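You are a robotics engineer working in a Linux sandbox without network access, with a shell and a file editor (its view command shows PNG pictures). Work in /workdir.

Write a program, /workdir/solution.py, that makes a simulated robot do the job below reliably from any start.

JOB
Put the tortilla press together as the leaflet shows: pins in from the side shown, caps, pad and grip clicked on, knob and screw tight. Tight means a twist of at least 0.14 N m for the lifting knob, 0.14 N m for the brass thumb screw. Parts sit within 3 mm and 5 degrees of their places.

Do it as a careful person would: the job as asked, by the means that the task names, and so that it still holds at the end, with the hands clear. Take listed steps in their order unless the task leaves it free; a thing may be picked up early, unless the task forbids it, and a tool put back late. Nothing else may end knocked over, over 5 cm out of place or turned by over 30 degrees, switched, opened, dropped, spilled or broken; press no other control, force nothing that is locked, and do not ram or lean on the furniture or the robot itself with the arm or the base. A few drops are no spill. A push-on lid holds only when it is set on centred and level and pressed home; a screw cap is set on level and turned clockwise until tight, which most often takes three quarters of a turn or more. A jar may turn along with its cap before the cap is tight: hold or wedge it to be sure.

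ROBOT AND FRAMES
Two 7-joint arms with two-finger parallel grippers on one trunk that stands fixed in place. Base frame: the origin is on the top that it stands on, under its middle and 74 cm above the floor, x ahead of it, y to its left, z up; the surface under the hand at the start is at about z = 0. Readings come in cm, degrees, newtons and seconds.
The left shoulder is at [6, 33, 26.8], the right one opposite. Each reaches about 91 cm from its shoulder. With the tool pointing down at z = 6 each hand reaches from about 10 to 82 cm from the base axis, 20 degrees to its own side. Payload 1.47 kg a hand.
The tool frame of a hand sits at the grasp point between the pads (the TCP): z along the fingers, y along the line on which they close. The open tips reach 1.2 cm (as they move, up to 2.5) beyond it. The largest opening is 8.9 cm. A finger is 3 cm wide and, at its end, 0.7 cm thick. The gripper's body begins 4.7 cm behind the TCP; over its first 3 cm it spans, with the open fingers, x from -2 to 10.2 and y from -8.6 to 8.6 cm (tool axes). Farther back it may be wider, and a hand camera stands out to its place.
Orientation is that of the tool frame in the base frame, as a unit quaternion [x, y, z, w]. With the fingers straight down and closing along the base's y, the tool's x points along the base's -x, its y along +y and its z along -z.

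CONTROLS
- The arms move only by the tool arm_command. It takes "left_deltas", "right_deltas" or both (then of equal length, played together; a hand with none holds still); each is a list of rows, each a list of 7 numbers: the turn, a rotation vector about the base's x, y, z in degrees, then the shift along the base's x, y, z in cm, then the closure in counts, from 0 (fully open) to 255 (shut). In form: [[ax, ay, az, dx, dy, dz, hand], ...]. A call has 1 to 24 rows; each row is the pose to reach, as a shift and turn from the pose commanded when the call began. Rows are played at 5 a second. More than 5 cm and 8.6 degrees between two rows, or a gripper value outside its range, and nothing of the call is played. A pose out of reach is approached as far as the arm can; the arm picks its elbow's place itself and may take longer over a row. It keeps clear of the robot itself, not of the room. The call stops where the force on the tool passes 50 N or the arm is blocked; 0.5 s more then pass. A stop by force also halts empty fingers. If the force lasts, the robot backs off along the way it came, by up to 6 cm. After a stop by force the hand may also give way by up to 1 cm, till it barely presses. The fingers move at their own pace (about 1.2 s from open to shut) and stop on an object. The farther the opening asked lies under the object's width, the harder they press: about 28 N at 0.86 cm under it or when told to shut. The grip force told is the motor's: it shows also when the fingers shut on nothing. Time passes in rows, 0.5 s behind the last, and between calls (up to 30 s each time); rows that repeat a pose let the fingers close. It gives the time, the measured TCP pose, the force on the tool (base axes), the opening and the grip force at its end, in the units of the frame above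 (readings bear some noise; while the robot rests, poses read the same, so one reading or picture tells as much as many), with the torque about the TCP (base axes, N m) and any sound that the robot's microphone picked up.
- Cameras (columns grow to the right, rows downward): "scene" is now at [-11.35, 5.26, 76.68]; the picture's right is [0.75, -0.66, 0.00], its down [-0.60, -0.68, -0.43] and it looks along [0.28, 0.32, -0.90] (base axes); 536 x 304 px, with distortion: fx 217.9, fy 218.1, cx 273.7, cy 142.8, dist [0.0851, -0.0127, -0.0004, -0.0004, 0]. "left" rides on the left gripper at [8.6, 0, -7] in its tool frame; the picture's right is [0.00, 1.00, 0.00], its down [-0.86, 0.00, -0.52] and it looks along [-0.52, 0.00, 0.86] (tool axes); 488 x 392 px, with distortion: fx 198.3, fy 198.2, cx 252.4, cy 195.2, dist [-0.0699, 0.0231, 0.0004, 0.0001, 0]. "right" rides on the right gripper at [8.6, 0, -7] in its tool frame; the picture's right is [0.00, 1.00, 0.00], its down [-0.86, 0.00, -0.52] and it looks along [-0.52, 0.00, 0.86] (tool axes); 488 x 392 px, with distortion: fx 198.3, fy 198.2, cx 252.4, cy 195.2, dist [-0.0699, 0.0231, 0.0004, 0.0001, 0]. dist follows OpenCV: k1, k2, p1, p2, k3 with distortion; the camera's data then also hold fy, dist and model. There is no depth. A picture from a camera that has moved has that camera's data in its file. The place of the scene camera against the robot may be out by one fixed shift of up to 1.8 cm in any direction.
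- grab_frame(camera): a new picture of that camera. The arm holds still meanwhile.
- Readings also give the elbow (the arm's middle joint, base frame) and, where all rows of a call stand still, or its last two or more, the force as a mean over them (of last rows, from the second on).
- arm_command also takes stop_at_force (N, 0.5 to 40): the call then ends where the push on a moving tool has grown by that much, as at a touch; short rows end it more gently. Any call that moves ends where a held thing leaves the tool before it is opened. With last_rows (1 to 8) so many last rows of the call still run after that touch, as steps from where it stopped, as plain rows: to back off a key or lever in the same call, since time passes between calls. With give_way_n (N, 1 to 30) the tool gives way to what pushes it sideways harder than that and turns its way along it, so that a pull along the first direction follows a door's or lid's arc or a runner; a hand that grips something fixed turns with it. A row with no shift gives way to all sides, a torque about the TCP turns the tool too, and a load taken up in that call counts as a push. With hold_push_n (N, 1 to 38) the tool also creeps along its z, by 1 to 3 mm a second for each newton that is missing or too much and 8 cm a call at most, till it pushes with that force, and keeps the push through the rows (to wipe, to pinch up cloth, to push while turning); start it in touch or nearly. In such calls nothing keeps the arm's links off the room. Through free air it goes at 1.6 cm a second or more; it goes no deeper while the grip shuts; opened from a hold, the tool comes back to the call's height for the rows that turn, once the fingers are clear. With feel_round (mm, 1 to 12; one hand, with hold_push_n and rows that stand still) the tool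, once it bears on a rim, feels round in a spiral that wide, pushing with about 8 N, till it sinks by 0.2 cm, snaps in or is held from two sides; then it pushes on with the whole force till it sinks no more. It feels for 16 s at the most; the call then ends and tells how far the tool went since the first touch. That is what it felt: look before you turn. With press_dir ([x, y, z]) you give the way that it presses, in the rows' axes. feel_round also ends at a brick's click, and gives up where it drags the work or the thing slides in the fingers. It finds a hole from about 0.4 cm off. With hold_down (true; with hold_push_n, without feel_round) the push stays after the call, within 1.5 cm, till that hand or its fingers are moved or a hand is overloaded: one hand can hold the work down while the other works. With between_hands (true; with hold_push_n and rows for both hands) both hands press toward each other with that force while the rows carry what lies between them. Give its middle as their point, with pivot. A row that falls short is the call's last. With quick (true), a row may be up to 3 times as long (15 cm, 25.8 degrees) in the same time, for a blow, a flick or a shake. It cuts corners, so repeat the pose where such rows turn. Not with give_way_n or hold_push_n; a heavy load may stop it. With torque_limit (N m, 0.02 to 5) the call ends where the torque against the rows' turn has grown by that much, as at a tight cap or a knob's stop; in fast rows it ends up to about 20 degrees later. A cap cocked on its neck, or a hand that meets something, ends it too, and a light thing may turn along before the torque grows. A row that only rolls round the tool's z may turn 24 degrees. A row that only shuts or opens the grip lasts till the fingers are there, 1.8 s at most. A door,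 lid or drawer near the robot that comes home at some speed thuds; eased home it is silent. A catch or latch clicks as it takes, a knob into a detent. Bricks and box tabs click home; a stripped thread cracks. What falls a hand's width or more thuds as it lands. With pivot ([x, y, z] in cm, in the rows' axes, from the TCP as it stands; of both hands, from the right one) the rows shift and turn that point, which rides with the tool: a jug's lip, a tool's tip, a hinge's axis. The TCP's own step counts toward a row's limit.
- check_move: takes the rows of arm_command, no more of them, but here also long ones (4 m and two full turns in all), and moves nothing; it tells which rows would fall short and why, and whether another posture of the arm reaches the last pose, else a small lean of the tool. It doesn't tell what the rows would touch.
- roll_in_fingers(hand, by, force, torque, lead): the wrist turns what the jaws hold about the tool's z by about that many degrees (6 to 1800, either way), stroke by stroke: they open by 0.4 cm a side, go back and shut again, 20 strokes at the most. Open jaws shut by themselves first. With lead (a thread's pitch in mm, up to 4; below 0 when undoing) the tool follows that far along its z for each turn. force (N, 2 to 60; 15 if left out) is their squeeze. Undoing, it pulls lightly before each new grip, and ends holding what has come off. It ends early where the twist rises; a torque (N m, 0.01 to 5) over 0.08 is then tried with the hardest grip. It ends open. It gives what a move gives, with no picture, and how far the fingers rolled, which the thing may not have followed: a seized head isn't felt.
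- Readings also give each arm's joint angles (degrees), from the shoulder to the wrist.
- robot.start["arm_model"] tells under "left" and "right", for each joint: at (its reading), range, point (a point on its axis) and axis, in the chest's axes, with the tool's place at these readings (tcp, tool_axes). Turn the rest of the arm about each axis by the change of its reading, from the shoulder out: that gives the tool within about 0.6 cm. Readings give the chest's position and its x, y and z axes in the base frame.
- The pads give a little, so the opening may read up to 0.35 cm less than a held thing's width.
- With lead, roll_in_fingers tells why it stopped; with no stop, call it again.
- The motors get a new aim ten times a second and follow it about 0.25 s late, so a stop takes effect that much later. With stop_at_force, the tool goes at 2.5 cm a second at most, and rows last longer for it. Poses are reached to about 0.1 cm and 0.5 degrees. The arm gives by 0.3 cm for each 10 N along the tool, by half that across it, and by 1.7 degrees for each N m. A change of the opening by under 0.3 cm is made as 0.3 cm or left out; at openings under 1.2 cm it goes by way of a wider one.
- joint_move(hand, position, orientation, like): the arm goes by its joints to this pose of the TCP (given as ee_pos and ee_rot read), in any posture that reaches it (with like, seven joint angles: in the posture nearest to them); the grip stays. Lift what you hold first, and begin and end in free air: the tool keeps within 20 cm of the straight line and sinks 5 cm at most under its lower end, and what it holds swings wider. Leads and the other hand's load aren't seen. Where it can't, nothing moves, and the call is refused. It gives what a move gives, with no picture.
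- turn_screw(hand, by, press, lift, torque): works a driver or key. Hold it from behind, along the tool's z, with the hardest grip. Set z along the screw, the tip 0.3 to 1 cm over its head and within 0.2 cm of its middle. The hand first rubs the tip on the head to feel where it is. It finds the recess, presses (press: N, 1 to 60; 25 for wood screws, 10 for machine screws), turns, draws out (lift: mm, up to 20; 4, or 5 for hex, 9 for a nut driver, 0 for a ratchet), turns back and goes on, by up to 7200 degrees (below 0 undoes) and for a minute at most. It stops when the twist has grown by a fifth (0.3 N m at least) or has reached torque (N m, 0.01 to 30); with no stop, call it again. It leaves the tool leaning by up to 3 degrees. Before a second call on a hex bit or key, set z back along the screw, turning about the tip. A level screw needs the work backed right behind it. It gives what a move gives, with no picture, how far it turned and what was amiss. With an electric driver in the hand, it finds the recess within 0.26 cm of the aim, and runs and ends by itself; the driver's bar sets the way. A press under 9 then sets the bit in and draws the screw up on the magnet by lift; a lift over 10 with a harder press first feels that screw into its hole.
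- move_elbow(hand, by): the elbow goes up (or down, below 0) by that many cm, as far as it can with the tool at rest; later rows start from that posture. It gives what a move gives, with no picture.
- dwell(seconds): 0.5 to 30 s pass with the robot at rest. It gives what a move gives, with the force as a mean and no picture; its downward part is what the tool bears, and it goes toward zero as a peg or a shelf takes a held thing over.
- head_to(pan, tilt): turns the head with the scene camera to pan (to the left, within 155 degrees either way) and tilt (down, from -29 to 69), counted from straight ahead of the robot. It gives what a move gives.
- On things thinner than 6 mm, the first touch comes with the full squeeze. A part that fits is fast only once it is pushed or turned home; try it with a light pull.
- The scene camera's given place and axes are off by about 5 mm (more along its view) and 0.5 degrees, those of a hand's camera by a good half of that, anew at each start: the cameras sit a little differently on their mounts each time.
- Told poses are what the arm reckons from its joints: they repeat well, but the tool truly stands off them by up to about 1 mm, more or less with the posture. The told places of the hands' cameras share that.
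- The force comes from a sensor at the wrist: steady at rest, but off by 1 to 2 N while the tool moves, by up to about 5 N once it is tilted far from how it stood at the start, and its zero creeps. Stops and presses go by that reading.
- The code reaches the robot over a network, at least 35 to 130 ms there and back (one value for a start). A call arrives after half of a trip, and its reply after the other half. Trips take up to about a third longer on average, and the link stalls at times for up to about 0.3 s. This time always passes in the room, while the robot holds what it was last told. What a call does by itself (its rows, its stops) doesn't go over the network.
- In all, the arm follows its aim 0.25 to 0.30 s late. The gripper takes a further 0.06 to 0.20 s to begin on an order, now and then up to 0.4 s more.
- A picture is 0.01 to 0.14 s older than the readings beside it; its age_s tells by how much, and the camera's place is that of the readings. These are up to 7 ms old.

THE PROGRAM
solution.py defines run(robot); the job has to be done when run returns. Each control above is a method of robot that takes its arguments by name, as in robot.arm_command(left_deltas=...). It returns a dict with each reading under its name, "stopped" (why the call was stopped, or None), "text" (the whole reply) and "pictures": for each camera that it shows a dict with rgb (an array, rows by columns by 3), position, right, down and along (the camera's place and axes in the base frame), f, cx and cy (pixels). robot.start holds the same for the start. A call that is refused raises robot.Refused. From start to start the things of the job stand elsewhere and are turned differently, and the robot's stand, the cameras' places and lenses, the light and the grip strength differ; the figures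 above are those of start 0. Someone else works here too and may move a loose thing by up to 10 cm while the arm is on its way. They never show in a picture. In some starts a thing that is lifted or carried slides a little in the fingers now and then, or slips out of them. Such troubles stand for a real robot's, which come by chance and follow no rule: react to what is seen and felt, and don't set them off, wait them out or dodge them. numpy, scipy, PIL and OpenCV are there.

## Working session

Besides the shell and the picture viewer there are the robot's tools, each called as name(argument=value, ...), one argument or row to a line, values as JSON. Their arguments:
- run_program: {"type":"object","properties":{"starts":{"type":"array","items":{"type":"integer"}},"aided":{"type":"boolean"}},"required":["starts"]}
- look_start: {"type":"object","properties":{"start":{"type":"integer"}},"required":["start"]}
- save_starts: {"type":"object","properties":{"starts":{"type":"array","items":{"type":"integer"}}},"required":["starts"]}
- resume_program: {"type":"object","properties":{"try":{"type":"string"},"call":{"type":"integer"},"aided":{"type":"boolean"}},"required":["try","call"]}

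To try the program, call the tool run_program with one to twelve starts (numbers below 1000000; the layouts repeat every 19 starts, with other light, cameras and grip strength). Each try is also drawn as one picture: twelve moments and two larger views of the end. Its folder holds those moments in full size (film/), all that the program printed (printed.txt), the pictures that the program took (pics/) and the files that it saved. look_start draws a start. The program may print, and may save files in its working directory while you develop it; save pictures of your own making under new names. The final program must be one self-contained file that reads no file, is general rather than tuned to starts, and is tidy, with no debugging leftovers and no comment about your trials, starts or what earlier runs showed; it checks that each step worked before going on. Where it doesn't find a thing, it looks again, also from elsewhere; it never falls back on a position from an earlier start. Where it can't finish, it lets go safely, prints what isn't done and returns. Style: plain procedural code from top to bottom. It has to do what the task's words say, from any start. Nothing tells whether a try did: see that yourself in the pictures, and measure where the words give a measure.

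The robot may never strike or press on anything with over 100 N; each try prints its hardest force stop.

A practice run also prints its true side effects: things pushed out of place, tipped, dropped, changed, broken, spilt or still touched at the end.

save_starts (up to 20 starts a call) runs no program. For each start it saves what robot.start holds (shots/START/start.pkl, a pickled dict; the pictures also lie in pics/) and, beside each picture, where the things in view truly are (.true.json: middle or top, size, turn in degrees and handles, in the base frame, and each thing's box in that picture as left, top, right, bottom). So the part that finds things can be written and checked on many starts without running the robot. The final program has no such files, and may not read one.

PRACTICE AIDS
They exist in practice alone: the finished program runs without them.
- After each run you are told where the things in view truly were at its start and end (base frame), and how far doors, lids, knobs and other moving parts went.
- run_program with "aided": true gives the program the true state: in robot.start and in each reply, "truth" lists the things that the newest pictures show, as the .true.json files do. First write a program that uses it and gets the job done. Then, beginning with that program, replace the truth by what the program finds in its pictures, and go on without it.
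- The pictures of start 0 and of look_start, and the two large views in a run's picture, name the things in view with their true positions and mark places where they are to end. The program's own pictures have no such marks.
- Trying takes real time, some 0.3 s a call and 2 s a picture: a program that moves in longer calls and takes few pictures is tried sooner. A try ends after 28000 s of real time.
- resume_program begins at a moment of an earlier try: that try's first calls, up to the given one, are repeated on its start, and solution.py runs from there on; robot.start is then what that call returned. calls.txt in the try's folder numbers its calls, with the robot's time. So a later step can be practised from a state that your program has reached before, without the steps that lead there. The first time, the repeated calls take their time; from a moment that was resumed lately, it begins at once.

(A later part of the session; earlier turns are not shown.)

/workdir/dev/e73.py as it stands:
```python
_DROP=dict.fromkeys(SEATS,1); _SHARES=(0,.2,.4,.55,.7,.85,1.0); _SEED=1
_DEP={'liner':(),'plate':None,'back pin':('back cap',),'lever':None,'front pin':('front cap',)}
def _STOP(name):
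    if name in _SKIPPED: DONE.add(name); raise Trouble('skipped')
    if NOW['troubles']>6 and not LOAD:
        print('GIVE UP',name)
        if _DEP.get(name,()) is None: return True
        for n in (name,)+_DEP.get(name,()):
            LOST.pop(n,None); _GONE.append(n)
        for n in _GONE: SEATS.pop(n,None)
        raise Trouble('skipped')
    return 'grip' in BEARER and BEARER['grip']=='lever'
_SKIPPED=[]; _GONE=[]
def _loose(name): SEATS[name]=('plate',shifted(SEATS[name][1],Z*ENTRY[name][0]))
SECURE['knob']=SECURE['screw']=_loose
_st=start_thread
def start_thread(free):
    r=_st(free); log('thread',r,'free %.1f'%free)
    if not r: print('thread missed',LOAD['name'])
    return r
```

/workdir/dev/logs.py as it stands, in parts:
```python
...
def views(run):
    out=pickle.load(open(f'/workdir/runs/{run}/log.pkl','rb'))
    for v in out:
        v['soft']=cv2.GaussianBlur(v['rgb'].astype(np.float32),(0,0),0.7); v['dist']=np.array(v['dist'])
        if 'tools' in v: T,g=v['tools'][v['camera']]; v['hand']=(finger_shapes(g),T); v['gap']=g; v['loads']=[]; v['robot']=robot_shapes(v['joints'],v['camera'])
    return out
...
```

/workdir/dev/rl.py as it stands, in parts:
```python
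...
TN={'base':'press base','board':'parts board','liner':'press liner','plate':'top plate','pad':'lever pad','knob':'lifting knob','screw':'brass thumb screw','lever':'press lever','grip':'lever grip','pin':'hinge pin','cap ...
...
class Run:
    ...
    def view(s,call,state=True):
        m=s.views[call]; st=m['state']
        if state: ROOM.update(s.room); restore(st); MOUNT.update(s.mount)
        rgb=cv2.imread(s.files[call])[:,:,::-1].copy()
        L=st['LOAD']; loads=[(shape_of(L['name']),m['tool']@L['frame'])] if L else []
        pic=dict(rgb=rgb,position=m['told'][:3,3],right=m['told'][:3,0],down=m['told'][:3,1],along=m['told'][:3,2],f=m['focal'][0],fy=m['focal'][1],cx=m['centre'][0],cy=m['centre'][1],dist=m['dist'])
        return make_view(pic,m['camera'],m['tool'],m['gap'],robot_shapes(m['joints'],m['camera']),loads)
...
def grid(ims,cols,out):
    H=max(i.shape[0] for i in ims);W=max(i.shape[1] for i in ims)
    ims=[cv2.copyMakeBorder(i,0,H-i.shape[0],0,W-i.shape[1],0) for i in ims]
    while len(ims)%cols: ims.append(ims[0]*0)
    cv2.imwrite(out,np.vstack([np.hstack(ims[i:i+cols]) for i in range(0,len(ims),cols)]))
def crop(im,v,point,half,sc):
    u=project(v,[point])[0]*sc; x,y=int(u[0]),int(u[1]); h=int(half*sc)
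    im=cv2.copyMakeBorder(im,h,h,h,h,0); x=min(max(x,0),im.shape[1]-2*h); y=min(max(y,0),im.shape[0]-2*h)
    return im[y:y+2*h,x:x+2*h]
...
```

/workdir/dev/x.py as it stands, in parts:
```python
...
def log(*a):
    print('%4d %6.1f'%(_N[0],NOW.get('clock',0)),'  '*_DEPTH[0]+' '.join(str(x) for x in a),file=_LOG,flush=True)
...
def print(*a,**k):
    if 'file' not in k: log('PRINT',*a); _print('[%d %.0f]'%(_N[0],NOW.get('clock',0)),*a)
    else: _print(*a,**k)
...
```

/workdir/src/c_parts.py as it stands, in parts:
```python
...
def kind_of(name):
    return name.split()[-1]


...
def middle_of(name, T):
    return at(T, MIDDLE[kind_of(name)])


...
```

run_program(
  starts=[12,13,14,15,16,17,18,19,20,21,23,25],
  aided=true,
)

```text
start 12: the program ran to its end; ended at 547 s after 272 calls; force stops 0; side effects: none; picture: runs/063_start12/film.png
truly, at the start (base frame, cm): press base middle [17.2, 59.1, 2.4], turned 169.0 degrees; press liner middle [40.8, 76.3, 1.2], turned -84.0 degrees; top plate middle [18.7, 86.7, 1.6], turned 110.0 degrees; press lever middle [32.7, 41.5, 3.3], turned -90.0 degrees; hinge pin middle [22.5, 32.2, 2.1], turned -180.0 degrees; hinge pin middle [27.5, 32.2, 2.1], turned -180.0 degrees; pin cap middle [22.6, 25.1, 1.6], turned 180.0 degrees; pin cap middle [27.6, 25.1, 1.6], turned 180.0 degrees; lever pad middle [11.9, 42.7, 0.7], turned -22.0 degrees; lifting knob middle [39.5, 53.5, 1.5], turned 119.0 degrees; brass thumb screw middle [21.9, 18.7, 1.3], turned 163.0 degrees; lever grip middle [39.7, 34.9, 1.9], turned -90.0 degrees; skewer leaflet middle [63.4, -7.0, 13.3], turned -90.0 degrees; cheese cube middle [42.0, 11.3, 1.7], turned -82.0 degrees; skewer stand middle [37.5, -7.0, 1.5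], turned -90.0 degrees; cheese cube middle [35.5, 11.3, 1.7], turned -90.0 degrees
truly, at the end (base frame, cm): press base middle [17.9, 62.6, 2.4], turned 169.0 degrees; press liner middle [16.4, 62.8, 3.4], turned 169.0 degrees; top plate middle [14.6, 77.3, 4.2], turned 138.0 degrees; press lever middle [32.7, 41.5, 3.3], turned -90.0 degrees; hinge pin middle [22.5, 32.2, 2.1], turned -180.0 degrees; hinge pin middle [27.5, 32.2, 2.1], turned -180.0 degrees; pin cap middle [22.6, 25.1, 1.6], turned 180.0 degrees; pin cap middle [27.6, 25.1, 1.6], turned 180.0 degrees; lever pad middle [11.9, 42.7, 0.7], turned -22.0 degrees; lifting knob middle [39.5, 53.5, 1.5], turned 119.0 degrees; brass thumb screw middle [21.9, 18.7, 1.3], turned 163.0 degrees; lever grip middle [39.7, 34.9, 1.9], turned -90.0 degrees; parts board middle [34.0, 34.0, 2.6], turned -90.0 degrees; sausage slice middle [29.0, 17.3, 1.5], turned -98.0 degrees; sausage slice middle [35.5, 17.3, 1.5], turned -90.0 degrees; sausage slice middle [42.0, 17.3, 1.5], turned -82.0 degrees
[54 118] INJECT liner share 0.4 at [18.   68.85  9.37]
[54 118] liner: the liner was dropped
[95 182] INJECT plate share 0.55 at [11.26 62.47 12.63]
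[95 182] plate: the plate was dropped
[124 235] plate: the plate can't be found
[152 296] plate: the plate can't be found
[182 359] plate: the plate can't be found
[210 417] plate: the plate can't be found
[240 481] plate: the plate can't be found
[272 547] plate: the plate can't be found
[272 547] GIVE UP plate
[272 547] cpu 161
[272 547] end

start 13: the program ran to its end; ended at 578 s after 286 calls; force stops 0; side effects: none; picture: runs/063_start13/film.png
truly, at the start (base frame, cm): press base middle [32.2, 28.7, 2.4], turned -79.0 degrees; press liner middle [41.6, 52.1, 1.2], turned -107.0 degrees; top plate middle [15.6, 51.5, 1.6], turned 91.0 degrees; press lever middle [33.5, 12.3, 3.3], turned -91.0 degrees; hinge pin middle [23.2, 3.0, 2.1], turned 179.0 degrees; hinge pin middle [28.2, 3.0, 2.1], turned 179.0 degrees; pin cap middle [23.2, -4.0, 1.6], turned 179.0 degrees; pin cap middle [28.2, -4.1, 1.6], turned 179.0 degrees; lever pad middle [6.4, -10.7, 0.7], turned -144.0 degrees; lifting knob middle [13.2, 0.0, 1.5], turned -79.0 degrees; brass thumb screw middle [50.5, 7.2, 1.3], turned -146.0 degrees; lever grip middle [40.4, 5.5, 1.9], turned -91.0 degrees; parts board middle [34.6, 4.8, 2.6], turned -91.0 degrees; sausage slice middle [42.0, -12.7, 1.5], turned -82.0 degrees; sausage slice middle [35.5, -12.7, 1.5], turned -90.0 degrees; press leaflet middle [63.4, 27.5, 13.3], turned -90.0 degrees
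truly, at the end (base frame, cm): press base middle [35.7, 29.7, 2.4], turned -80.0 degrees; press liner middle [36.1, 28.3, 3.4], turned -80.0 degrees; top plate middle [33.9, 31.6, 5.1], turned -46.0 degrees; press lever middle [33.5, 12.3, 3.3], turned -91.0 degrees; hinge pin middle [23.2, 3.0, 2.1], turned 179.0 degrees; hinge pin middle [28.2, 3.0, 2.1], turned 179.0 degrees; pin cap middle [23.2, -4.0, 1.6], turned 179.0 degrees; pin cap middle [28.2, -4.1, 1.6], turned 179.0 degrees; lever pad middle [6.4, -10.7, 0.7], turned -144.0 degrees; lifting knob middle [13.2, 0.0, 1.5], turned -79.0 degrees; brass thumb screw middle [50.5, 7.2, 1.3], turned -146.0 degrees; lever grip middle [40.4, 5.5, 1.9], turned -91.0 degrees; skewer leaflet middle [63.4, -37.0, 13.3], turned -90.0 degrees; rubber pad middle [22.1, 48.6, 0.1], turned -99.0 degrees; skewer stand middle [37.5, -37.0, 1.5], turned -90.0 degrees; cheese cube middle [42.0, -18.7, 1.7], turned -82.0 degrees
[55 118] INJECT liner share 0.4 at [37.19 20.59  9.84]
[55 118] liner: the liner was dropped
[94 179] INJECT plate share 0.85 at [35.19 24.14 12.89]
[94 179] plate: the plate was dropped
[123 234] plate: the plate can't be found
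[154 301] plate: the plate can't be found
[187 370] plate: the plate can't be found
[220 438] plate: the plate can't be found
[255 511] plate: the plate can't be found
[286 578] plate: the plate can't be found
[286 578] GIVE UP plate
[286 578] cpu 170
[286 578] end

start 14: the program ran to its end; ended at 630 s after 325 calls; force stops 1, the hardest at 50 N; side effects: none; picture: runs/063_start14/film.png
truly, at the start (base frame, cm): press base middle [20.2, 59.0, 2.4], turned -74.0 degrees; press liner middle [42.7, 83.2, 1.2], turned -99.0 degrees; top plate middle [15.3, 83.5, 1.6], turned 125.0 degrees; press lever middle [33.7, 41.9, 3.3], turned -86.0 degrees; hinge pin middle [24.2, 31.9, 2.1], turned -176.0 degrees; hinge pin middle [29.2, 32.2, 2.1], turned -176.0 degrees; pin cap middle [24.8, 24.9, 1.6], turned -176.0 degrees; pin cap middle [29.8, 25.2, 1.6], turned -176.0 degrees; lever pad middle [9.1, 18.3, 0.7], turned -137.0 degrees; lifting knob middle [40.4, 66.7, 1.5], turned 74.0 degrees; brass thumb screw middle [16.7, 29.5, 1.3], turned 176.0 degrees; lever grip middle [41.1, 35.7, 1.9], turned -86.0 degrees; skewer leaflet middle [63.4, -7.0, 13.3], turned -90.0 degrees; cheese cube middle [42.0, 11.3, 1.7], turned -82.0 degrees; cheese cube middle [35.5, 11.3, 1.7], turned -90.0 degrees; skewer stand middle [37.5, -7.0, 1.5], turned -90.0 degrees
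truly, at the end (base frame, cm): press base middle [20.4, 59.0, 2.4], turned -74.0 degrees; press liner middle [20.9, 57.6, 3.4], turned -74.0 degrees; top plate middle [18.3, 62.8, 5.0], turned -72.0 degrees; press lever middle [33.7, 41.9, 3.3], turned -86.0 degrees; hinge pin middle [24.2, 31.9, 2.1], turned -176.0 degrees; hinge pin middle [29.2, 32.2, 2.1], turned -176.0 degrees; pin cap middle [24.8, 24.9, 1.6], turned -176.0 degrees; pin cap middle [29.8, 25.2, 1.6], turned -176.0 degrees; lever pad middle [9.1, 18.3, 0.7], turned -137.0 degrees; lifting knob middle [40.4, 66.7, 1.5], turned 74.0 degrees; brass thumb screw middle [16.7, 29.5, 1.3], turned 176.0 degrees; lever grip middle [41.1, 35.7, 1.9], turned -86.0 degrees; parts board middle [35.5, 34.5, 2.6], turned -86.0 degrees; sausage slice middle [42.0, 17.3, 1.5], turned -82.0 degrees; sausage slice middle [35.5, 17.3, 1.5], turned -90.0 degrees; sausage slice middle [29.0, 17.3, 1.5], turned -98.0 degrees
[31 80] INJECT liner share 1.0 at [22.76 50.08  9.96]
[31 80] liner: the liner was dropped
[57 121] liner: the liner can't be found
[89 176] liner: the liner can't be found
[111 216] liner: the fingers did not close on the liner
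[151 278] INJECT plate share 1.0 at [20.21 62.88 12.6 ]
[151 278] plate: the plate was dropped
[177 324] plate: the plate can't be found
[203 378] plate: the plate can't be found
[233 442] plate: the plate can't be found
[265 507] plate: the plate can't be found
[293 563] plate: the plate can't be found
[325 630] plate: the plate can't be found
[325 630] GIVE UP plate
[325 630] cpu 182
[325 630] end

start 15: the program ran to its end; ended at 3035 s after 1574 calls; force stops 0; side effects: none; picture: runs/063_start15/film.png
truly, at the start (base frame, cm): press base middle [29.9, 38.1, 2.4], turned -90.0 degrees; press liner middle [42.4, 63.9, 1.2], turned 92.0 degrees; top plate middle [12.9, 56.8, 1.6], turned -88.0 degrees; press lever middle [26.7, 21.3, 3.3], turned -90.0 degrees; hinge pin middle [16.6, 11.9, 2.1], turned -180.0 degrees; hinge pin middle [21.6, 11.9, 2.1], turned -180.0 degrees; lever pad middle [47.6, 19.4, 0.7], turned 162.0 degrees; lifting knob middle [48.8, 12.7, 1.5], turned -91.0 degrees; brass thumb screw middle [50.6, 1.1, 1.3], turned -56.0 degrees; lever grip middle [33.7, 14.6, 1.9], turned -90.0 degrees; sausage slice middle [42.0, -2.7, 1.5], turned -82.0 degrees; sausage slice middle [35.5, -2.7, 1.5], turned -90.0 degrees; cheese cube middle [42.0, -8.7, 1.7], turned -82.0 degrees; long tasting plate middle [35.5, -5.5, 0.4], turned -90.0 degrees; cheese cube middle [35.5, -8.7, 1.7], turned -90.0 degrees; sausage slice middle [29.0, -2.7, 1.5], turned -98.0 degrees
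truly, at the end (base frame, cm): press base middle [34.0, 38.1, 2.4], turned -90.0 degrees; press liner middle [34.1, 36.6, 3.4], turned -90.0 degrees; top plate middle [35.6, 38.1, 4.0], turned -90.0 degrees; press lever middle [26.7, 21.3, 3.3], turned -90.0 degrees; hinge pin middle [16.6, 11.9, 2.1], turned -180.0 degrees; hinge pin middle [41.8, 42.6, 2.7], turned -100.0 degrees; pin cap middle [16.6, 4.9, 1.6], turned 180.0 degrees; pin cap middle [21.6, 4.9, 1.6], turned 180.0 degrees; lever pad middle [38.9, 34.2, 4.0], turned -163.0 degrees; lifting knob middle [48.8, 12.7, 1.5], turned -91.0 degrees; brass thumb screw middle [50.6, 1.1, 1.3], turned -56.0 degrees; lever grip middle [33.7, 14.6, 1.9], turned -90.0 degrees; skewer leaflet middle [63.4, -27.0, 13.3], turned -90.0 degrees; skewer stand middle [37.5, -27.0, 1.5], turned -90.0 degrees; narrow tasting plate middle [39.0, -46.2, 0.4], turned -90.0 degrees; steel pick middle [22.3, -31.0, 5.8], turned -90.0 degrees
[53 120] liner: the liner is not where it was
[72 159] INJECT liner share 0.7 at [36.4  31.79  9.26]
[72 159] liner: the liner was dropped
[78 168] liner: the liner can't be taken
[114 228] INJECT plate share 0.4 at [33.53 41.13 12.9 ]
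[114 228] plate: the plate was dropped
[142 279] plate: the plate can't be found
[211 404] INJECT back pin share 1.0 at [43.44 50.63  8.96]
[211 404] back pin: the back pin was dropped
[357 710] back pin: the back pin can't be taken
[461 913] back pin: the back pin can't be taken
[575 1148] back pin: the back pin can't be taken
[712 1462] back pin: the back pin can't be taken
[787 1621] back pin: the back pin can't be taken
[952 1954] back pin: the back pin can't be taken
[952 1954] GIVE UP back pin
[952 1954] back pin: skipped
[975 2003] INJECT pad share 0.7 at [33.97 38.09 12.61]
[975 2003] pad: the pad was dropped
[1028 2090] pad: the fingers met something on their way to the pad
[1574 3035] Not done: pad, knob, screw, lever, front pin, front cap, grip
[1574 3035] cpu 629

start 16: the program ran to its end; ended at 589 s after 299 calls; force stops 0; side effects: none; picture: runs/063_start16/film.png
truly, at the start (base frame, cm): press base middle [30.6, 27.9, 2.4], turned -79.0 degrees; press liner middle [31.3, 50.7, 1.3], turned 178.0 degrees; top plate middle [9.0, 49.6, 1.6], turned -101.0 degrees; press lever middle [32.3, 12.4, 3.3], turned -89.0 degrees; hinge pin middle [22.3, 2.9, 2.1], turned -179.0 degrees; hinge pin middle [27.3, 3.0, 2.1], turned -179.0 degrees; pin cap middle [22.5, -4.2, 1.6], turned -179.0 degrees; pin cap middle [27.5, -4.1, 1.6], turned -179.0 degrees; lever pad middle [38.5, -2.3, 1.5], turned 97.0 degrees; lifting knob middle [11.4, 16.2, 1.5], turned 60.0 degrees; brass thumb screw middle [43.5, -4.8, 2.1], turned -160.0 degrees; lever grip middle [39.4, 5.9, 1.9], turned -89.0 degrees; press leaflet middle [60.9, 30.8, 13.3], turned -89.0 degrees; parts board middle [33.7, 4.9, 2.6], turned -89.0 degrees; sausage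 slice middle [42.0, -12.7, 1.5], turned -82.0 degrees; sausage slice middle [35.5, -12.7, 1.5], turned -90.0 degrees
truly, at the end (base frame, cm): press base middle [32.9, 28.3, 2.4], turned -92.0 degrees; press liner middle [32.8, 26.9, 3.4], turned -93.0 degrees; top plate middle [32.8, 40.0, 3.1], turned -93.0 degrees; press lever middle [32.3, 12.4, 3.3], turned -89.0 degrees; hinge pin middle [22.3, 2.9, 2.1], turned -179.0 degrees; hinge pin middle [27.3, 3.0, 2.1], turned -179.0 degrees; pin cap middle [22.5, -4.2, 1.6], turned -179.0 degrees; pin cap middle [27.5, -4.1, 1.6], turned -179.0 degrees; lever pad middle [38.5, -2.3, 1.5], turned 97.0 degrees; lifting knob middle [11.4, 16.2, 1.5], turned 60.0 degrees; brass thumb screw middle [43.5, -4.8, 2.1], turned -160.0 degrees; lever grip middle [39.4, 5.9, 1.9], turned -89.0 degrees; rubber pad middle [17.4, 50.5, 0.1], turned -100.0 degrees; press leaflet middle [60.9, 30.8, 13.3], turned -89.0 degrees; skewer leaflet middle [63.4, -37.0, 13.3], turned -90.0 degrees; parts board middle [33.7, 4.9, 2.6], turned -89.0 degrees
[56 124] INJECT liner share 0.4 at [34.39 29.29  9.37]
[56 124] liner: the liner was dropped
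[95 185] INJECT plate share 0.7 at [36.77 28.16 13.07]
[95 185] plate: the plate was dropped
[125 240] plate: the plate can't be found
[170 331] plate: the fingers met something on their way to the plate
[209 410] plate: the fingers met something on their way to the plate
[249 495] plate: the plate lies otherwise than it seemed
[259 507] plate: the fingers met something on their way to the plate
[299 589] plate: the plate lies otherwise than it seemed
[299 589] GIVE UP plate
[299 589] cpu 144
[299 589] end

start 17: the program ran to its end; ended at 647 s after 319 calls; force stops 0; side effects: none; picture: runs/063_start17/film.png
truly, at the start (base frame, cm): press base middle [24.0, 48.0, 2.4], turned -104.0 degrees; press liner middle [42.7, 70.6, 1.2], turned -97.0 degrees; top plate middle [21.3, 73.4, 1.6], turned 12.0 degrees; press lever middle [34.7, 32.0, 3.3], turned -94.0 degrees; hinge pin middle [24.0, 23.3, 2.1], turned 176.0 degrees; hinge pin middle [28.9, 23.0, 2.1], turned 176.0 degrees; pin cap middle [23.6, 16.3, 1.6], turned 176.0 degrees; pin cap middle [28.6, 15.9, 1.6], turned 176.0 degrees; lever pad middle [14.8, 29.5, 0.7], turned -68.0 degrees; lifting knob middle [7.2, 17.1, 1.5], turned 71.0 degrees; brass thumb screw middle [50.5, 20.7, 0.9], turned 67.0 degrees; lever grip middle [41.2, 24.9, 1.9], turned -94.0 degrees; cheese cube middle [42.0, 1.3, 1.7], turned -82.0 degrees; cheese cube middle [35.5, 1.3, 1.7], turned -90.0 degrees; sausage slice middle [42.0, 7.3, 1.5], turned -82.0 degrees; sausage slice middle [35.5, 7.3, 1.5], turned -90.0 degrees
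truly, at the end (base frame, cm): press base middle [29.8, 50.8, 2.4], turned -96.0 degrees; press liner middle [29.7, 49.3, 3.4], turned -97.0 degrees; top plate middle [28.7, 53.5, 5.2], turned -100.0 degrees; press lever middle [34.7, 32.0, 3.3], turned -94.0 degrees; hinge pin middle [24.0, 23.3, 2.1], turned 176.0 degrees; hinge pin middle [28.9, 23.0, 2.1], turned 176.0 degrees; pin cap middle [23.6, 16.3, 1.6], turned 176.0 degrees; pin cap middle [28.6, 15.9, 1.6], turned 176.0 degrees; lever pad middle [14.8, 29.5, 0.7], turned -68.0 degrees; lifting knob middle [7.2, 17.1, 1.5], turned 71.0 degrees; brass thumb screw middle [50.5, 20.7, 0.9], turned 67.0 degrees; lever grip middle [41.2, 24.9, 1.9], turned -94.0 degrees; parts board middle [35.5, 24.4, 2.6], turned -94.0 degrees; narrow tasting plate middle [39.0, -36.2, 0.4], turned -90.0 degrees; skewer leaflet middle [63.4, -17.0, 13.3], turned -90.0 degrees; press leaflet middle [63.4, 47.5, 13.3], turned -90.0 degrees
[55 123] INJECT liner share 0.85 at [29.69 41.48  9.85]
[55 123] liner: the liner was dropped
[81 169] liner: the liner can't be found
[99 203] liner: the liner has turned in the fingers
[112 225] liner: the liner can't be taken
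[151 290] INJECT plate share 1.0 at [29.31 53.48 12.86]
[151 290] plate: the plate was dropped
[179 343] plate: the plate can't be found
[209 407] plate: the plate can't be found
[239 469] plate: the plate can't be found
[267 530] plate: the plate can't be found
[293 590] plate: the plate can't be found
[319 647] plate: the plate can't be found
[319 647] GIVE UP plate
[319 647] cpu 184
[319 647] end

start 18: the program ran to its end; ended at 735 s after 403 calls; force stops 0; side effects: none; picture: runs/063_start18/film.png
truly, at the start (base frame, cm): press base middle [33.9, 28.8, 2.4], turned -78.0 degrees; press liner middle [40.9, 53.5, 1.2], turned -90.0 degrees; press lever middle [35.0, 11.0, 3.3], turned -88.0 degrees; hinge pin middle [25.2, 1.2, 2.1], turned -178.0 degrees; hinge pin middle [30.2, 1.4, 2.1], turned -178.0 degrees; pin cap middle [25.6, -5.8, 1.6], turned -178.0 degrees; pin cap middle [30.6, -5.6, 1.6], turned -178.0 degrees; lever pad middle [4.5, 6.5, 0.7], turned 77.0 degrees; lifting knob middle [44.7, -3.9, 2.3], turned 128.0 degrees; brass thumb screw middle [17.8, 9.9, 1.3], turned -14.0 degrees; lever grip middle [42.2, 4.6, 1.9], turned -88.0 degrees; press leaflet middle [63.4, 27.5, 13.3], turned -90.0 degrees; sausage slice middle [42.0, -12.7, 1.5], turned -82.0 degrees; sausage slice middle [35.5, -12.7, 1.5], turned -90.0 degrees; parts board middle [36.6, 3.5, 2.6], turned -88.0 degrees; sausage slice middle [29.0, -12.7, 1.5], turned -98.0 degrees
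truly, at the end (base frame, cm): press base middle [35.5, 29.6, 2.4], turned -78.0 degrees; press liner middle [40.3, 33.6, 5.0], turned -89.0 degrees; top plate middle [41.1, 51.5, 1.5], turned -60.0 degrees; press lever middle [35.0, 11.0, 3.3], turned -88.0 degrees; hinge pin middle [25.2, 1.2, 2.1], turned -178.0 degrees; hinge pin middle [30.2, 1.4, 2.1], turned -178.0 degrees; pin cap middle [25.6, -5.8, 1.6], turned -178.0 degrees; pin cap middle [30.6, -5.6, 1.6], turned -178.0 degrees; lever pad middle [4.5, 6.5, 0.7], turned 77.0 degrees; lifting knob middle [44.7, -3.9, 2.3], turned 128.0 degrees; brass thumb screw middle [17.8, 9.9, 1.3], turned -14.0 degrees; lever grip middle [42.2, 4.6, 1.9], turned -88.0 degrees; skewer leaflet middle [63.4, -37.0, 13.3], turned -90.0 degrees; rubber pad middle [22.4, 47.9, 0.1], turned -99.0 degrees; skewer stand middle [37.5, -37.0, 1.5], turned -90.0 degrees; cheese cube middle [42.0, -18.7, 1.7], turned -82.0 degrees
[57 119] INJECT liner share 0.7 at [37.33 20.41  9.9 ]
[57 119] liner: the liner was dropped
[91 173] liner: the liner can't be found
[121 229] liner: the liner can't be found
[139 262] liner: the liner has turned in the fingers
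[176 323] liner: the liner can't be found
[208 379] liner: the liner can't be found
[242 439] liner: the liner can't be taken
[242 439] GIVE UP liner
[242 439] liner: skipped
[252 458] INJECT plate share 0.0 at [21.86 51.28 10.02]
[252 458] plate: the plate was dropped
[271 493] plate: the base has been moved
[277 504] plate: the base can't be found
[311 563] plate: the base can't be found
[341 626] plate: the base can't be found
[371 679] plate: the base can't be found
[403 735] plate: the base can't be found
[403 735] GIVE UP plate
[403 735] cpu 155
[403 735] end

start 19: the program ran to its end; ended at 529 s after 262 calls; force stops 0; side effects: none; picture: runs/063_start19/film.png
truly, at the start (base frame, cm): press base middle [36.5, 37.1, 2.4], turned -92.0 degrees; press liner middle [38.5, 61.9, 1.2], turned -91.0 degrees; top plate middle [8.0, 56.4, 1.6], turned -99.0 degrees; press lever middle [25.1, 21.9, 3.3], turned -96.0 degrees; hinge pin middle [14.0, 13.7, 2.1], turned 174.0 degrees; hinge pin middle [19.0, 13.2, 2.1], turned 174.0 degrees; pin cap middle [13.4, 6.6, 1.6], turned 174.0 degrees; lever pad middle [51.8, 4.6, 0.7], turned -106.0 degrees; lifting knob middle [46.7, 9.8, 1.5], turned -9.0 degrees; brass thumb screw middle [23.5, 9.1, 2.1], turned 122.0 degrees; lever grip middle [31.4, 14.6, 1.9], turned -96.0 degrees; sausage slice middle [42.0, -2.7, 1.5], turned -82.0 degrees; sausage slice middle [35.5, -2.7, 1.5], turned -90.0 degrees; cheese cube middle [42.0, -8.7, 1.7], turned -82.0 degrees; long tasting plate middle [35.5, -5.5, 0.4], turned -90.0 degrees; cheese cube middle [35.5, -8.7, 1.7], turned -90.0 degrees
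truly, at the end (base frame, cm): press base middle [36.5, 37.1, 2.4], turned -92.0 degrees; press liner middle [36.5, 35.6, 3.4], turned -91.0 degrees; top plate middle [32.3, 46.2, 3.8], turned -94.0 degrees; press lever middle [25.1, 21.9, 3.3], turned -96.0 degrees; hinge pin middle [14.0, 13.7, 2.1], turned 174.0 degrees; hinge pin middle [19.0, 13.2, 2.1], turned 174.0 degrees; pin cap middle [13.4, 6.6, 1.6], turned 174.0 degrees; pin cap middle [18.4, 6.1, 1.6], turned 174.0 degrees; lever pad middle [51.8, 4.6, 0.7], turned -106.0 degrees; lifting knob middle [46.7, 9.8, 1.5], turned -9.0 degrees; brass thumb screw middle [23.5, 9.1, 2.1], turned 122.0 degrees; lever grip middle [31.4, 14.6, 1.9], turned -96.0 degrees; skewer leaflet middle [63.4, -27.0, 13.3], turned -90.0 degrees; skewer stand middle [37.5, -27.0, 1.5], turned -90.0 degrees; parts board middle [25.6, 14.4, 2.6], turned -96.0 degrees; narrow tasting plate middle [39.0, -46.2, 0.4], turned -90.0 degrees
[34 82] INJECT liner share 0.2 at [39.1  34.96  9.39]
[34 82] liner: the liner was dropped
[76 145] INJECT plate share 0.85 at [36.19 40.12 12.82]
[76 145] plate: the plate was dropped
[104 197] plate: the plate can't be found
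[134 263] plate: the plate can't be found
[164 327] plate: the plate can't be found
[200 397] plate: the plate can't be found
[230 461] plate: the plate can't be found
[262 529] plate: the plate can't be found
[262 529] GIVE UP plate
[262 529] cpu 155
[262 529] end

start 20: the program ran to its end; ended at 601 s after 295 calls; force stops 0; side effects: none; picture: runs/063_start20/film.png
truly, at the start (base frame, cm): press base middle [30.2, 26.7, 2.4], turned -85.0 degrees; press liner middle [40.4, 49.4, 1.2], turned -92.0 degrees; top plate middle [19.5, 47.5, 1.6], turned 9.0 degrees; press lever middle [28.8, 10.9, 3.3], turned -93.0 degrees; hinge pin middle [18.1, 2.2, 2.1], turned 177.0 degrees; hinge pin middle [23.1, 1.9, 2.1], turned 177.0 degrees; pin cap middle [17.7, -4.9, 1.6], turned 177.0 degrees; pin cap middle [22.7, -5.2, 1.6], turned 177.0 degrees; lever pad middle [47.5, 19.0, 0.7], turned -90.0 degrees; lifting knob middle [48.2, -0.8, 1.5], turned 64.0 degrees; brass thumb screw middle [28.3, -4.5, 2.1], turned 139.0 degrees; lever grip middle [35.3, 3.8, 1.9], turned -93.0 degrees; press leaflet middle [62.8, 25.3, 13.3], turned -91.0 degrees; sausage slice middle [42.0, -12.7, 1.5], turned -82.0 degrees; sausage slice middle [35.5, -12.7, 1.5], turned -90.0 degrees; cheese cube middle [42.0, -18.7, 1.7], turned -82.0 degrees
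truly, at the end (base frame, cm): press base middle [33.5, 26.7, 2.4], turned -94.0 degrees; press liner middle [33.3, 25.0, 3.4], turned -96.0 degrees; top plate middle [35.1, 25.8, 5.2], turned -90.0 degrees; press lever middle [28.8, 10.9, 3.3], turned -93.0 degrees; hinge pin middle [18.1, 2.2, 2.1], turned 177.0 degrees; hinge pin middle [23.1, 1.9, 2.1], turned 177.0 degrees; pin cap middle [17.7, -4.9, 1.6], turned 177.0 degrees; pin cap middle [22.7, -5.2, 1.6], turned 177.0 degrees; lever pad middle [47.5, 19.0, 0.7], turned -90.0 degrees; lifting knob middle [48.2, -0.8, 1.5], turned 64.0 degrees; brass thumb screw middle [28.3, -4.5, 2.1], turned 139.0 degrees; lever grip middle [35.3, 3.8, 1.9], turned -93.0 degrees; skewer leaflet middle [63.4, -37.0, 13.3], turned -90.0 degrees; skewer stand middle [37.5, -37.0, 1.5], turned -90.0 degrees; rubber pad middle [23.8, 50.5, 0.1], turned -85.0 degrees; cheese cube middle [42.0, -18.7, 1.7], turned -82.0 degrees
[46 104] liner: the liner is not where it was
[66 140] INJECT liner share 0.4 at [36.63 30.97  9.36]
[66 140] liner: the liner was dropped
[109 216] INJECT plate share 1.0 at [37.38 23.63 13.04]
[109 216] plate: the plate was dropped
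[138 269] plate: the plate can't be found
[169 336] plate: the plate can't be found
[202 402] plate: the plate can't be found
[233 468] plate: the plate can't be found
[266 539] plate: the plate can't be found
[295 601] plate: the plate can't be found
[295 601] GIVE UP plate
[295 601] cpu 176
[295 601] end

start 21: the program ran to its end; ended at 712 s after 386 calls; force stops 0; side effects: none; picture: runs/063_start21/film.png
truly, at the start (base frame, cm): press base middle [27.3, 28.8, 2.4], turned 102.0 degrees; press liner middle [39.7, 51.9, 1.2], turned -97.0 degrees; top plate middle [15.4, 52.4, 1.6], turned 141.0 degrees; press lever middle [36.3, 12.0, 3.3], turned -89.0 degrees; hinge pin middle [26.2, 2.6, 2.1], turned -179.0 degrees; hinge pin middle [31.2, 2.6, 2.1], turned -179.0 degrees; pin cap middle [26.4, -4.5, 1.6], turned -179.0 degrees; pin cap middle [31.4, -4.4, 1.6], turned -179.0 degrees; lever pad middle [52.4, -10.4, 0.7], turned 86.0 degrees; lifting knob middle [19.1, 8.4, 1.5], turned 16.0 degrees; brass thumb screw middle [45.0, 28.5, 1.3], turned -1.0 degrees; lever grip middle [43.3, 5.5, 1.9], turned -89.0 degrees; parts board middle [37.6, 4.6, 2.6], turned -89.0 degrees; sausage slice middle [42.0, -12.7, 1.5], turned -82.0 degrees; sausage slice middle [35.5, -12.7, 1.5], turned -90.0 degrees; cheese cube middle [42.0, -18.7, 1.7], turned -82.0 degrees
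truly, at the end (base frame, cm): press base middle [36.6, 37.5, 2.4], turned 117.0 degrees; press liner middle [31.7, 40.5, 4.6], turned 89.0 degrees; top plate middle [41.6, 55.2, 1.5], turned 120.0 degrees; press lever middle [36.3, 12.0, 3.3], turned -89.0 degrees; hinge pin middle [26.2, 2.6, 2.1], turned -179.0 degrees; hinge pin middle [31.2, 2.6, 2.1], turned -179.0 degrees; pin cap middle [26.4, -4.5, 1.6], turned -179.0 degrees; pin cap middle [31.4, -4.4, 1.6], turned -179.0 degrees; lever pad middle [52.4, -10.4, 0.7], turned 86.0 degrees; lifting knob middle [19.1, 8.4, 1.5], turned 16.0 degrees; brass thumb screw middle [45.0, 28.5, 1.3], turned -1.0 degrees; lever grip middle [43.3, 5.5, 1.9], turned -89.0 degrees; rubber pad middle [21.9, 47.9, 0.1], turned -80.0 degrees; skewer leaflet middle [63.4, -37.0, 13.3], turned -90.0 degrees; press leaflet middle [63.4, 27.5, 13.3], turned -90.0 degrees; skewer stand middle [37.5, -37.0, 1.5], turned -90.0 degrees
[32 83] INJECT liner share 0.55 at [32.62 40.58 10.77]
[32 83] liner: the liner was dropped
[119 236] INJECT plate share 0.4 at [42.88 36.22 11.63]
[119 236] plate: the plate was dropped
[147 285] plate: the plate can't be found
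[188 366] plate: the fingers met something on their way to the plate
[215 413] plate: the plate can't be found
[255 498] plate: the fingers met something on their way to the plate
[339 641] plate: the plate does not go in
[375 696] plate: the plate does not go in
[380 701] plate: the plate or its seat has shifted
[386 712] GIVE UP plate
[386 712] cpu 147
[386 712] end

start 23: the program ran to its end; ended at 2692 s after 1288 calls; force stops 0; side effects: none; picture: runs/063_start23/film.png
truly, at the start (base frame, cm): press base middle [37.0, 27.6, 2.4], turned 74.0 degrees; press liner middle [45.0, 50.4, 1.2], turned 90.0 degrees; top plate middle [23.3, 52.1, 1.6], turned 134.0 degrees; press lever middle [31.7, 11.8, 3.3], turned -92.0 degrees; hinge pin middle [21.2, 2.9, 2.1], turned 178.0 degrees; hinge pin middle [26.2, 2.7, 2.1], turned 178.0 degrees; pin cap middle [21.0, -4.2, 1.6], turned 178.0 degrees; pin cap middle [26.0, -4.4, 1.6], turned 178.0 degrees; lever pad middle [36.4, -4.2, 1.5], turned -50.0 degrees; lifting knob middle [12.1, 0.8, 1.5], turned -13.0 degrees; brass thumb screw middle [51.4, -8.2, 1.3], turned -174.0 degrees; lever grip middle [38.4, 4.9, 1.9], turned -92.0 degrees; sausage slice middle [42.0, -12.7, 1.5], turned -82.0 degrees; parts board middle [32.7, 4.3, 2.6], turned -92.0 degrees; sausage slice middle [35.5, -12.7, 1.5], turned -90.0 degrees; cheese cube middle [42.0, -18.7, 1.7], turned -82.0 degrees
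truly, at the end (base frame, cm): press base middle [38.5, 27.3, 2.4], turned 80.0 degrees; press liner middle [38.9, 28.7, 3.4], turned 80.0 degrees; top plate middle [37.1, 27.6, 4.0], turned 80.0 degrees; press lever middle [31.7, 11.8, 3.3], turned -92.0 degrees; hinge pin middle [21.2, 2.9, 2.1], turned 178.0 degrees; hinge pin middle [31.0, 15.2, 1.1], turned 139.0 degrees; pin cap middle [21.0, -4.2, 1.6], turned 178.0 degrees; pin cap middle [26.0, -4.4, 1.6], turned 178.0 degrees; lever pad middle [36.4, -4.2, 1.5], turned -50.0 degrees; lifting knob middle [12.1, 0.8, 1.5], turned -13.0 degrees; brass thumb screw middle [51.4, -8.2, 1.3], turned -174.0 degrees; lever grip middle [38.4, 4.9, 1.9], turned -92.0 degrees; skewer leaflet middle [63.4, -37.0, 13.3], turned -90.0 degrees; skewer stand middle [37.5, -37.0, 1.5], turned -90.0 degrees; cheese cube middle [42.5, -20.3, 1.7], turned -85.0 degrees; steel pick middle [22.3, -33.0, 5.8], turned -90.0 degrees
[53 117] INJECT liner share 0.85 at [40.03 36.42  9.94]
[53 117] liner: the liner was dropped
[91 173] INJECT plate share 0.55 at [41.85 42.83 12.83]
[91 173] plate: the plate was dropped
[140 263] INJECT back pin share 0.7 at [26.98 15.4   9.69]
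[140 263] back pin: the back pin was dropped
[216 423] back pin: the back pin can't be taken
[433 869] back pin: the back pin can't be taken
[502 1007] back pin: the back pin can't be taken
[703 1442] back pin: the back pin can't be taken
[754 1550] back pin: the fingers did not close on the back pin
[1288 2692] Not done: back pin, back cap, pad, knob, screw, lever, front pin, front cap, grip
[1288 2692] cpu 647

start 25: the program ran to its end; ended at 2571 s after 1287 calls; force stops 0; side effects: none; picture: runs/063_start25/film.png
truly, at the start (base frame, cm): press base middle [34.6, 30.3, 2.4], turned -93.0 degrees; press liner middle [41.2, 53.5, 1.2], turned 20.0 degrees; top plate middle [13.1, 52.6, 1.6], turned -100.0 degrees; press lever middle [35.3, 11.7, 3.3], turned -88.0 degrees; hinge pin middle [25.4, 2.0, 2.1], turned -178.0 degrees; hinge pin middle [30.4, 2.2, 2.1], turned -178.0 degrees; pin cap middle [25.7, -5.0, 1.6], turned -178.0 degrees; pin cap middle [30.7, -4.9, 1.6], turned -178.0 degrees; lever pad middle [49.2, 18.1, 0.7], turned 160.0 degrees; lifting knob middle [13.1, 10.5, 1.5], turned -124.0 degrees; brass thumb screw middle [34.8, 3.8, 2.1], turned -4.0 degrees; lever grip middle [42.5, 5.3, 1.9], turned -88.0 degrees; parts board middle [36.8, 4.2, 2.6], turned -88.0 degrees; sausage slice middle [42.0, -12.7, 1.5], turned -82.0 degrees; sausage slice middle [35.5, -12.7, 1.5], turned -90.0 degrees; rubber pad middle [21.3, 50.0, 0.1], turned -86.0 degrees
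truly, at the end (base frame, cm): press base middle [34.6, 30.3, 2.4], turned -93.0 degrees; press liner middle [34.6, 28.8, 3.4], turned -94.0 degrees; top plate middle [36.1, 30.3, 4.0], turned -93.0 degrees; press lever middle [35.3, 11.7, 3.3], turned -88.0 degrees; hinge pin middle [25.4, 2.0, 2.1], turned -178.0 degrees; hinge pin middle [51.9, 25.8, 0.6], turned 177.0 degrees; pin cap middle [25.7, -5.0, 1.6], turned -178.0 degrees; pin cap middle [30.7, -4.9, 1.6], turned -178.0 degrees; lever pad middle [49.2, 18.1, 0.7], turned 160.0 degrees; lifting knob middle [13.1, 10.5, 1.5], turned -124.0 degrees; brass thumb screw middle [34.8, 3.8, 2.1], turned -4.0 degrees; lever grip middle [42.5, 5.3, 1.9], turned -88.0 degrees; skewer leaflet middle [63.4, -37.0, 13.3], turned -90.0 degrees; skewer stand middle [37.5, -37.0, 1.5], turned -90.0 degrees; cheese cube middle [42.0, -18.7, 1.7], turned -82.0 degrees; steel pick middle [22.3, -33.0, 5.8], turned -90.0 degrees
[34 85] INJECT liner share 0.85 at [33.61 21.14 10.2 ]
[34 85] liner: the liner was dropped
[75 143] INJECT plate share 0.2 at [31.91 39.37 11.38]
[75 143] plate: the plate was dropped
[122 215] INJECT back pin share 0.7 at [44.91 42.29  8.79]
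[122 215] back pin: the back pin was dropped
[256 474] back pin: the back pin can't be taken
[370 703] back pin: the back pin can't be taken
[857 1681] back pin: the back pin can't be taken
[880 1733] back pin: the back pin can't be taken
[903 1785] back pin: the back pin can't be taken
[1287 2571] Not done: back pin, back cap, pad, knob, screw, lever, front pin, front cap, grip
[1287 2571] cpu 645
```

```bash
cd /workdir
for s in 25 23 15; do n=$(grep -n 'INJECT back pin' runs/063_start$s/log.txt | cut -d: -f1); echo "== $s"; tail -n +$n runs/063_start$s/log.txt | grep -E "search|way_|PRINT" | head -7 | cut -c1-190; done
```

```text
== 25
 122  214.8     PRINT INJECT back pin share 0.7 at [44.91 42.29  8.79]
 122  214.8 PRINT back pin: the back pin was dropped
 128  225.5     search back pin mark 0.48 [30.79 -2.5   2.64] x94.6 z[-0.07  0.99 -0.15] ERR [ 5.06 -0.01 -0.13] tilt 98/90 cpu 7.2
 150  264.8     search back pin mark 1.11 [ 54.12 -22.42   0.25] x-87.5 z[ 0.04 -1.    0.08] ERR [ 28.91 -28.95  -1.49] tilt 86/90 cpu 6.1
 157  284.1   search back pin mark 0.68 [ 53.84 -25.07   0.25] x85.0 z[0.09 0.99 0.08] ERR [ 28.84 -22.55  -1.49] tilt 85/90 cpu 4.7
 163  298.7     search back pin mark 0.80 [ 53.98 -25.02   0.25] x85.2 z[0.08 0.99 0.08] ERR [ 28.97 -22.5   -1.5 ] tilt 86/90 cpu 5.9
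 182  330.9     search back pin mark 0.97 [ 54.07 -25.66   0.24] x87.2 z[0.05 1.   0.08] ERR [ 28.9  -23.13  -1.5 ] tilt 85/90 cpu 6.7
== 23
 140  262.9     PRINT INJECT back pin share 0.7 at [26.98 15.4   9.69]
 140  262.9 PRINT back pin: the back pin was dropped
 146  271.7     search back pin mark 1.51 [23.37  9.65  1.05] x4.2 z[0.99 0.07 0.08] ERR [-3.11 -5.22  0.31] tilt 85/101 cpu 6.0
 152  287.6   search back pin mark 0.56 [29.3  -0.21  1.05] x-31.7 z[ 0.85 -0.52  0.08] ERR [11.96 -5.49 -0.69] tilt 86/90 cpu 6.6
 158  304.2     search back pin mark 0.69 [29.46  0.04  1.04] x-32.8 z[ 0.84 -0.54  0.08] ERR [12.07 -5.32 -0.7 ] tilt 86/90 cpu 7.3
 179  340.6     search back pin mark 0.98 [21.44 14.49  1.05] x-93.7 z[-0.07 -0.99  0.08] ERR [-0.06  7.06 -0.69] tilt 85/90 cpu 6.3
 187  361.7   search back pin mark 0.11 [25.99 -1.79  2.11] x87.4 z[ 0.04  1.   -0.01] ERR [ 5.   -0.15 -0.05] tilt 91/90 cpu 6.0
== 15
 211  403.5     PRINT INJECT back pin share 1.0 at [43.44 50.63  8.96]
 211  403.5 PRINT back pin: the back pin was dropped
 219  418.2     search back pin mark 0.53 [52.59 53.59  0.25] x86.4 z[0.06 0.99 0.08] ERR [11.08 15.51 -2.1 ] tilt 86/64 cpu 6.1
 241  455.4     search back pin mark 0.92 [ 53.66 -13.5    0.25] x-87.4 z[ 0.04 -1.    0.08] ERR [ 37.27 -29.93  -1.5 ] tilt 86/90 cpu 6.4
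 248  475.2   search back pin mark 0.53 [ 53.67 -30.61   0.25] x-85.6 z[ 0.08 -0.99  0.08] ERR [ 37.42 -47.04  -1.49] tilt 86/90 cpu 6.0
 254  491.0     search back pin mark 0.67 [ 36.15 -11.22   0.26] x5.8 z[0.99 0.1  0.08] ERR [ 24.06 -22.66  -1.49] tilt 86/90 cpu 6.3
 273  524.4     search back pin mark 1.29 [15.59  7.37  1.07] x87.1 z[0.05 1.   0.08] ERR [-0.78 -0.   -0.68] tilt 86/90 cpu 6.4
```

```bash
cd /workdir && cat > dev/drops.py <<'EOF'
"""Drop cases of logged runs: cases(run, name) -> (R, calls of the first near views)."""
exec(open('/workdir/dev/rl.py').read())
def case(run,name):
    R=Run(run)
    inj=[int(l.split()[0]) for l in open(R.dir+'/log.txt') if 'INJECT '+name in l]
    if not inj: return R,None
    return R,[c for c in sorted(R.views) if c>inj[0]][:3]
def truth_near(name,R,cs):
    ts=[t for c in cs for t in R.views[c]['state']['NOW']['truth'] if t['name']==TN[kind_of(name)]]
    p=middle_of(name,R.views[cs[0]]['state']['LOST'][name])
    return min(ts,key=lambda t:np.linalg.norm(p-t['centre'])) if ts else None
EOF
cat > dev/t_look.py <<'EOF'
exec(open('/workdir/dev/drops.py').read())
ims=[]
for s,name,half in ((25,'back pin',55),(23,'back pin',55),(15,'back pin',55),(15,'pad',55)):
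    R,cs=case('063_start%d'%s,name); t=truth_near(name,R,cs); print(s,name,t and (t['centre'],t['yaw'],t['tilt']))
    for c in cs[:2]:
        v=R.view(c); ims.append(crop(cv2.resize(v['rgb'][:,:,::-1],None,fx=2.5,fy=2.5,interpolation=cv2.INTER_CUBIC),v,t['centre'],half,2.5))
for s in (12,13,16,19):
    R,cs=case('063_start%d'%s,'plate'); t=truth_near('plate',R,cs); print(s,t['centre'],t['yaw'],t['tilt'])
    v=R.view(cs[0]); ims.append(crop(cv2.resize(v['rgb'][:,:,::-1],None,fx=1.375,fy=1.375),v,t['centre'],100,1.375))
grid(ims,4,'/workdir/v/a.png')
EOF
python3 dev/t_look.py
```

```text
25 back pin ([51.9, 25.8, 0.6], 177.0, 94)
23 back pin ([31.0, 15.2, 1.1], 139.0, 101)
15 back pin ([41.8, 42.6, 2.7], -100.0, 64)
15 pad ([38.9, 34.2, 4.0], -163.0, 6)
12 [14.6, 77.3, 4.2] 138.0 22
13 [33.9, 31.6, 5.1] -46.0 7
16 [32.7, 40.0, 3.1] -94.0 13
19 [32.3, 46.2, 3.8] -94.0 20
```

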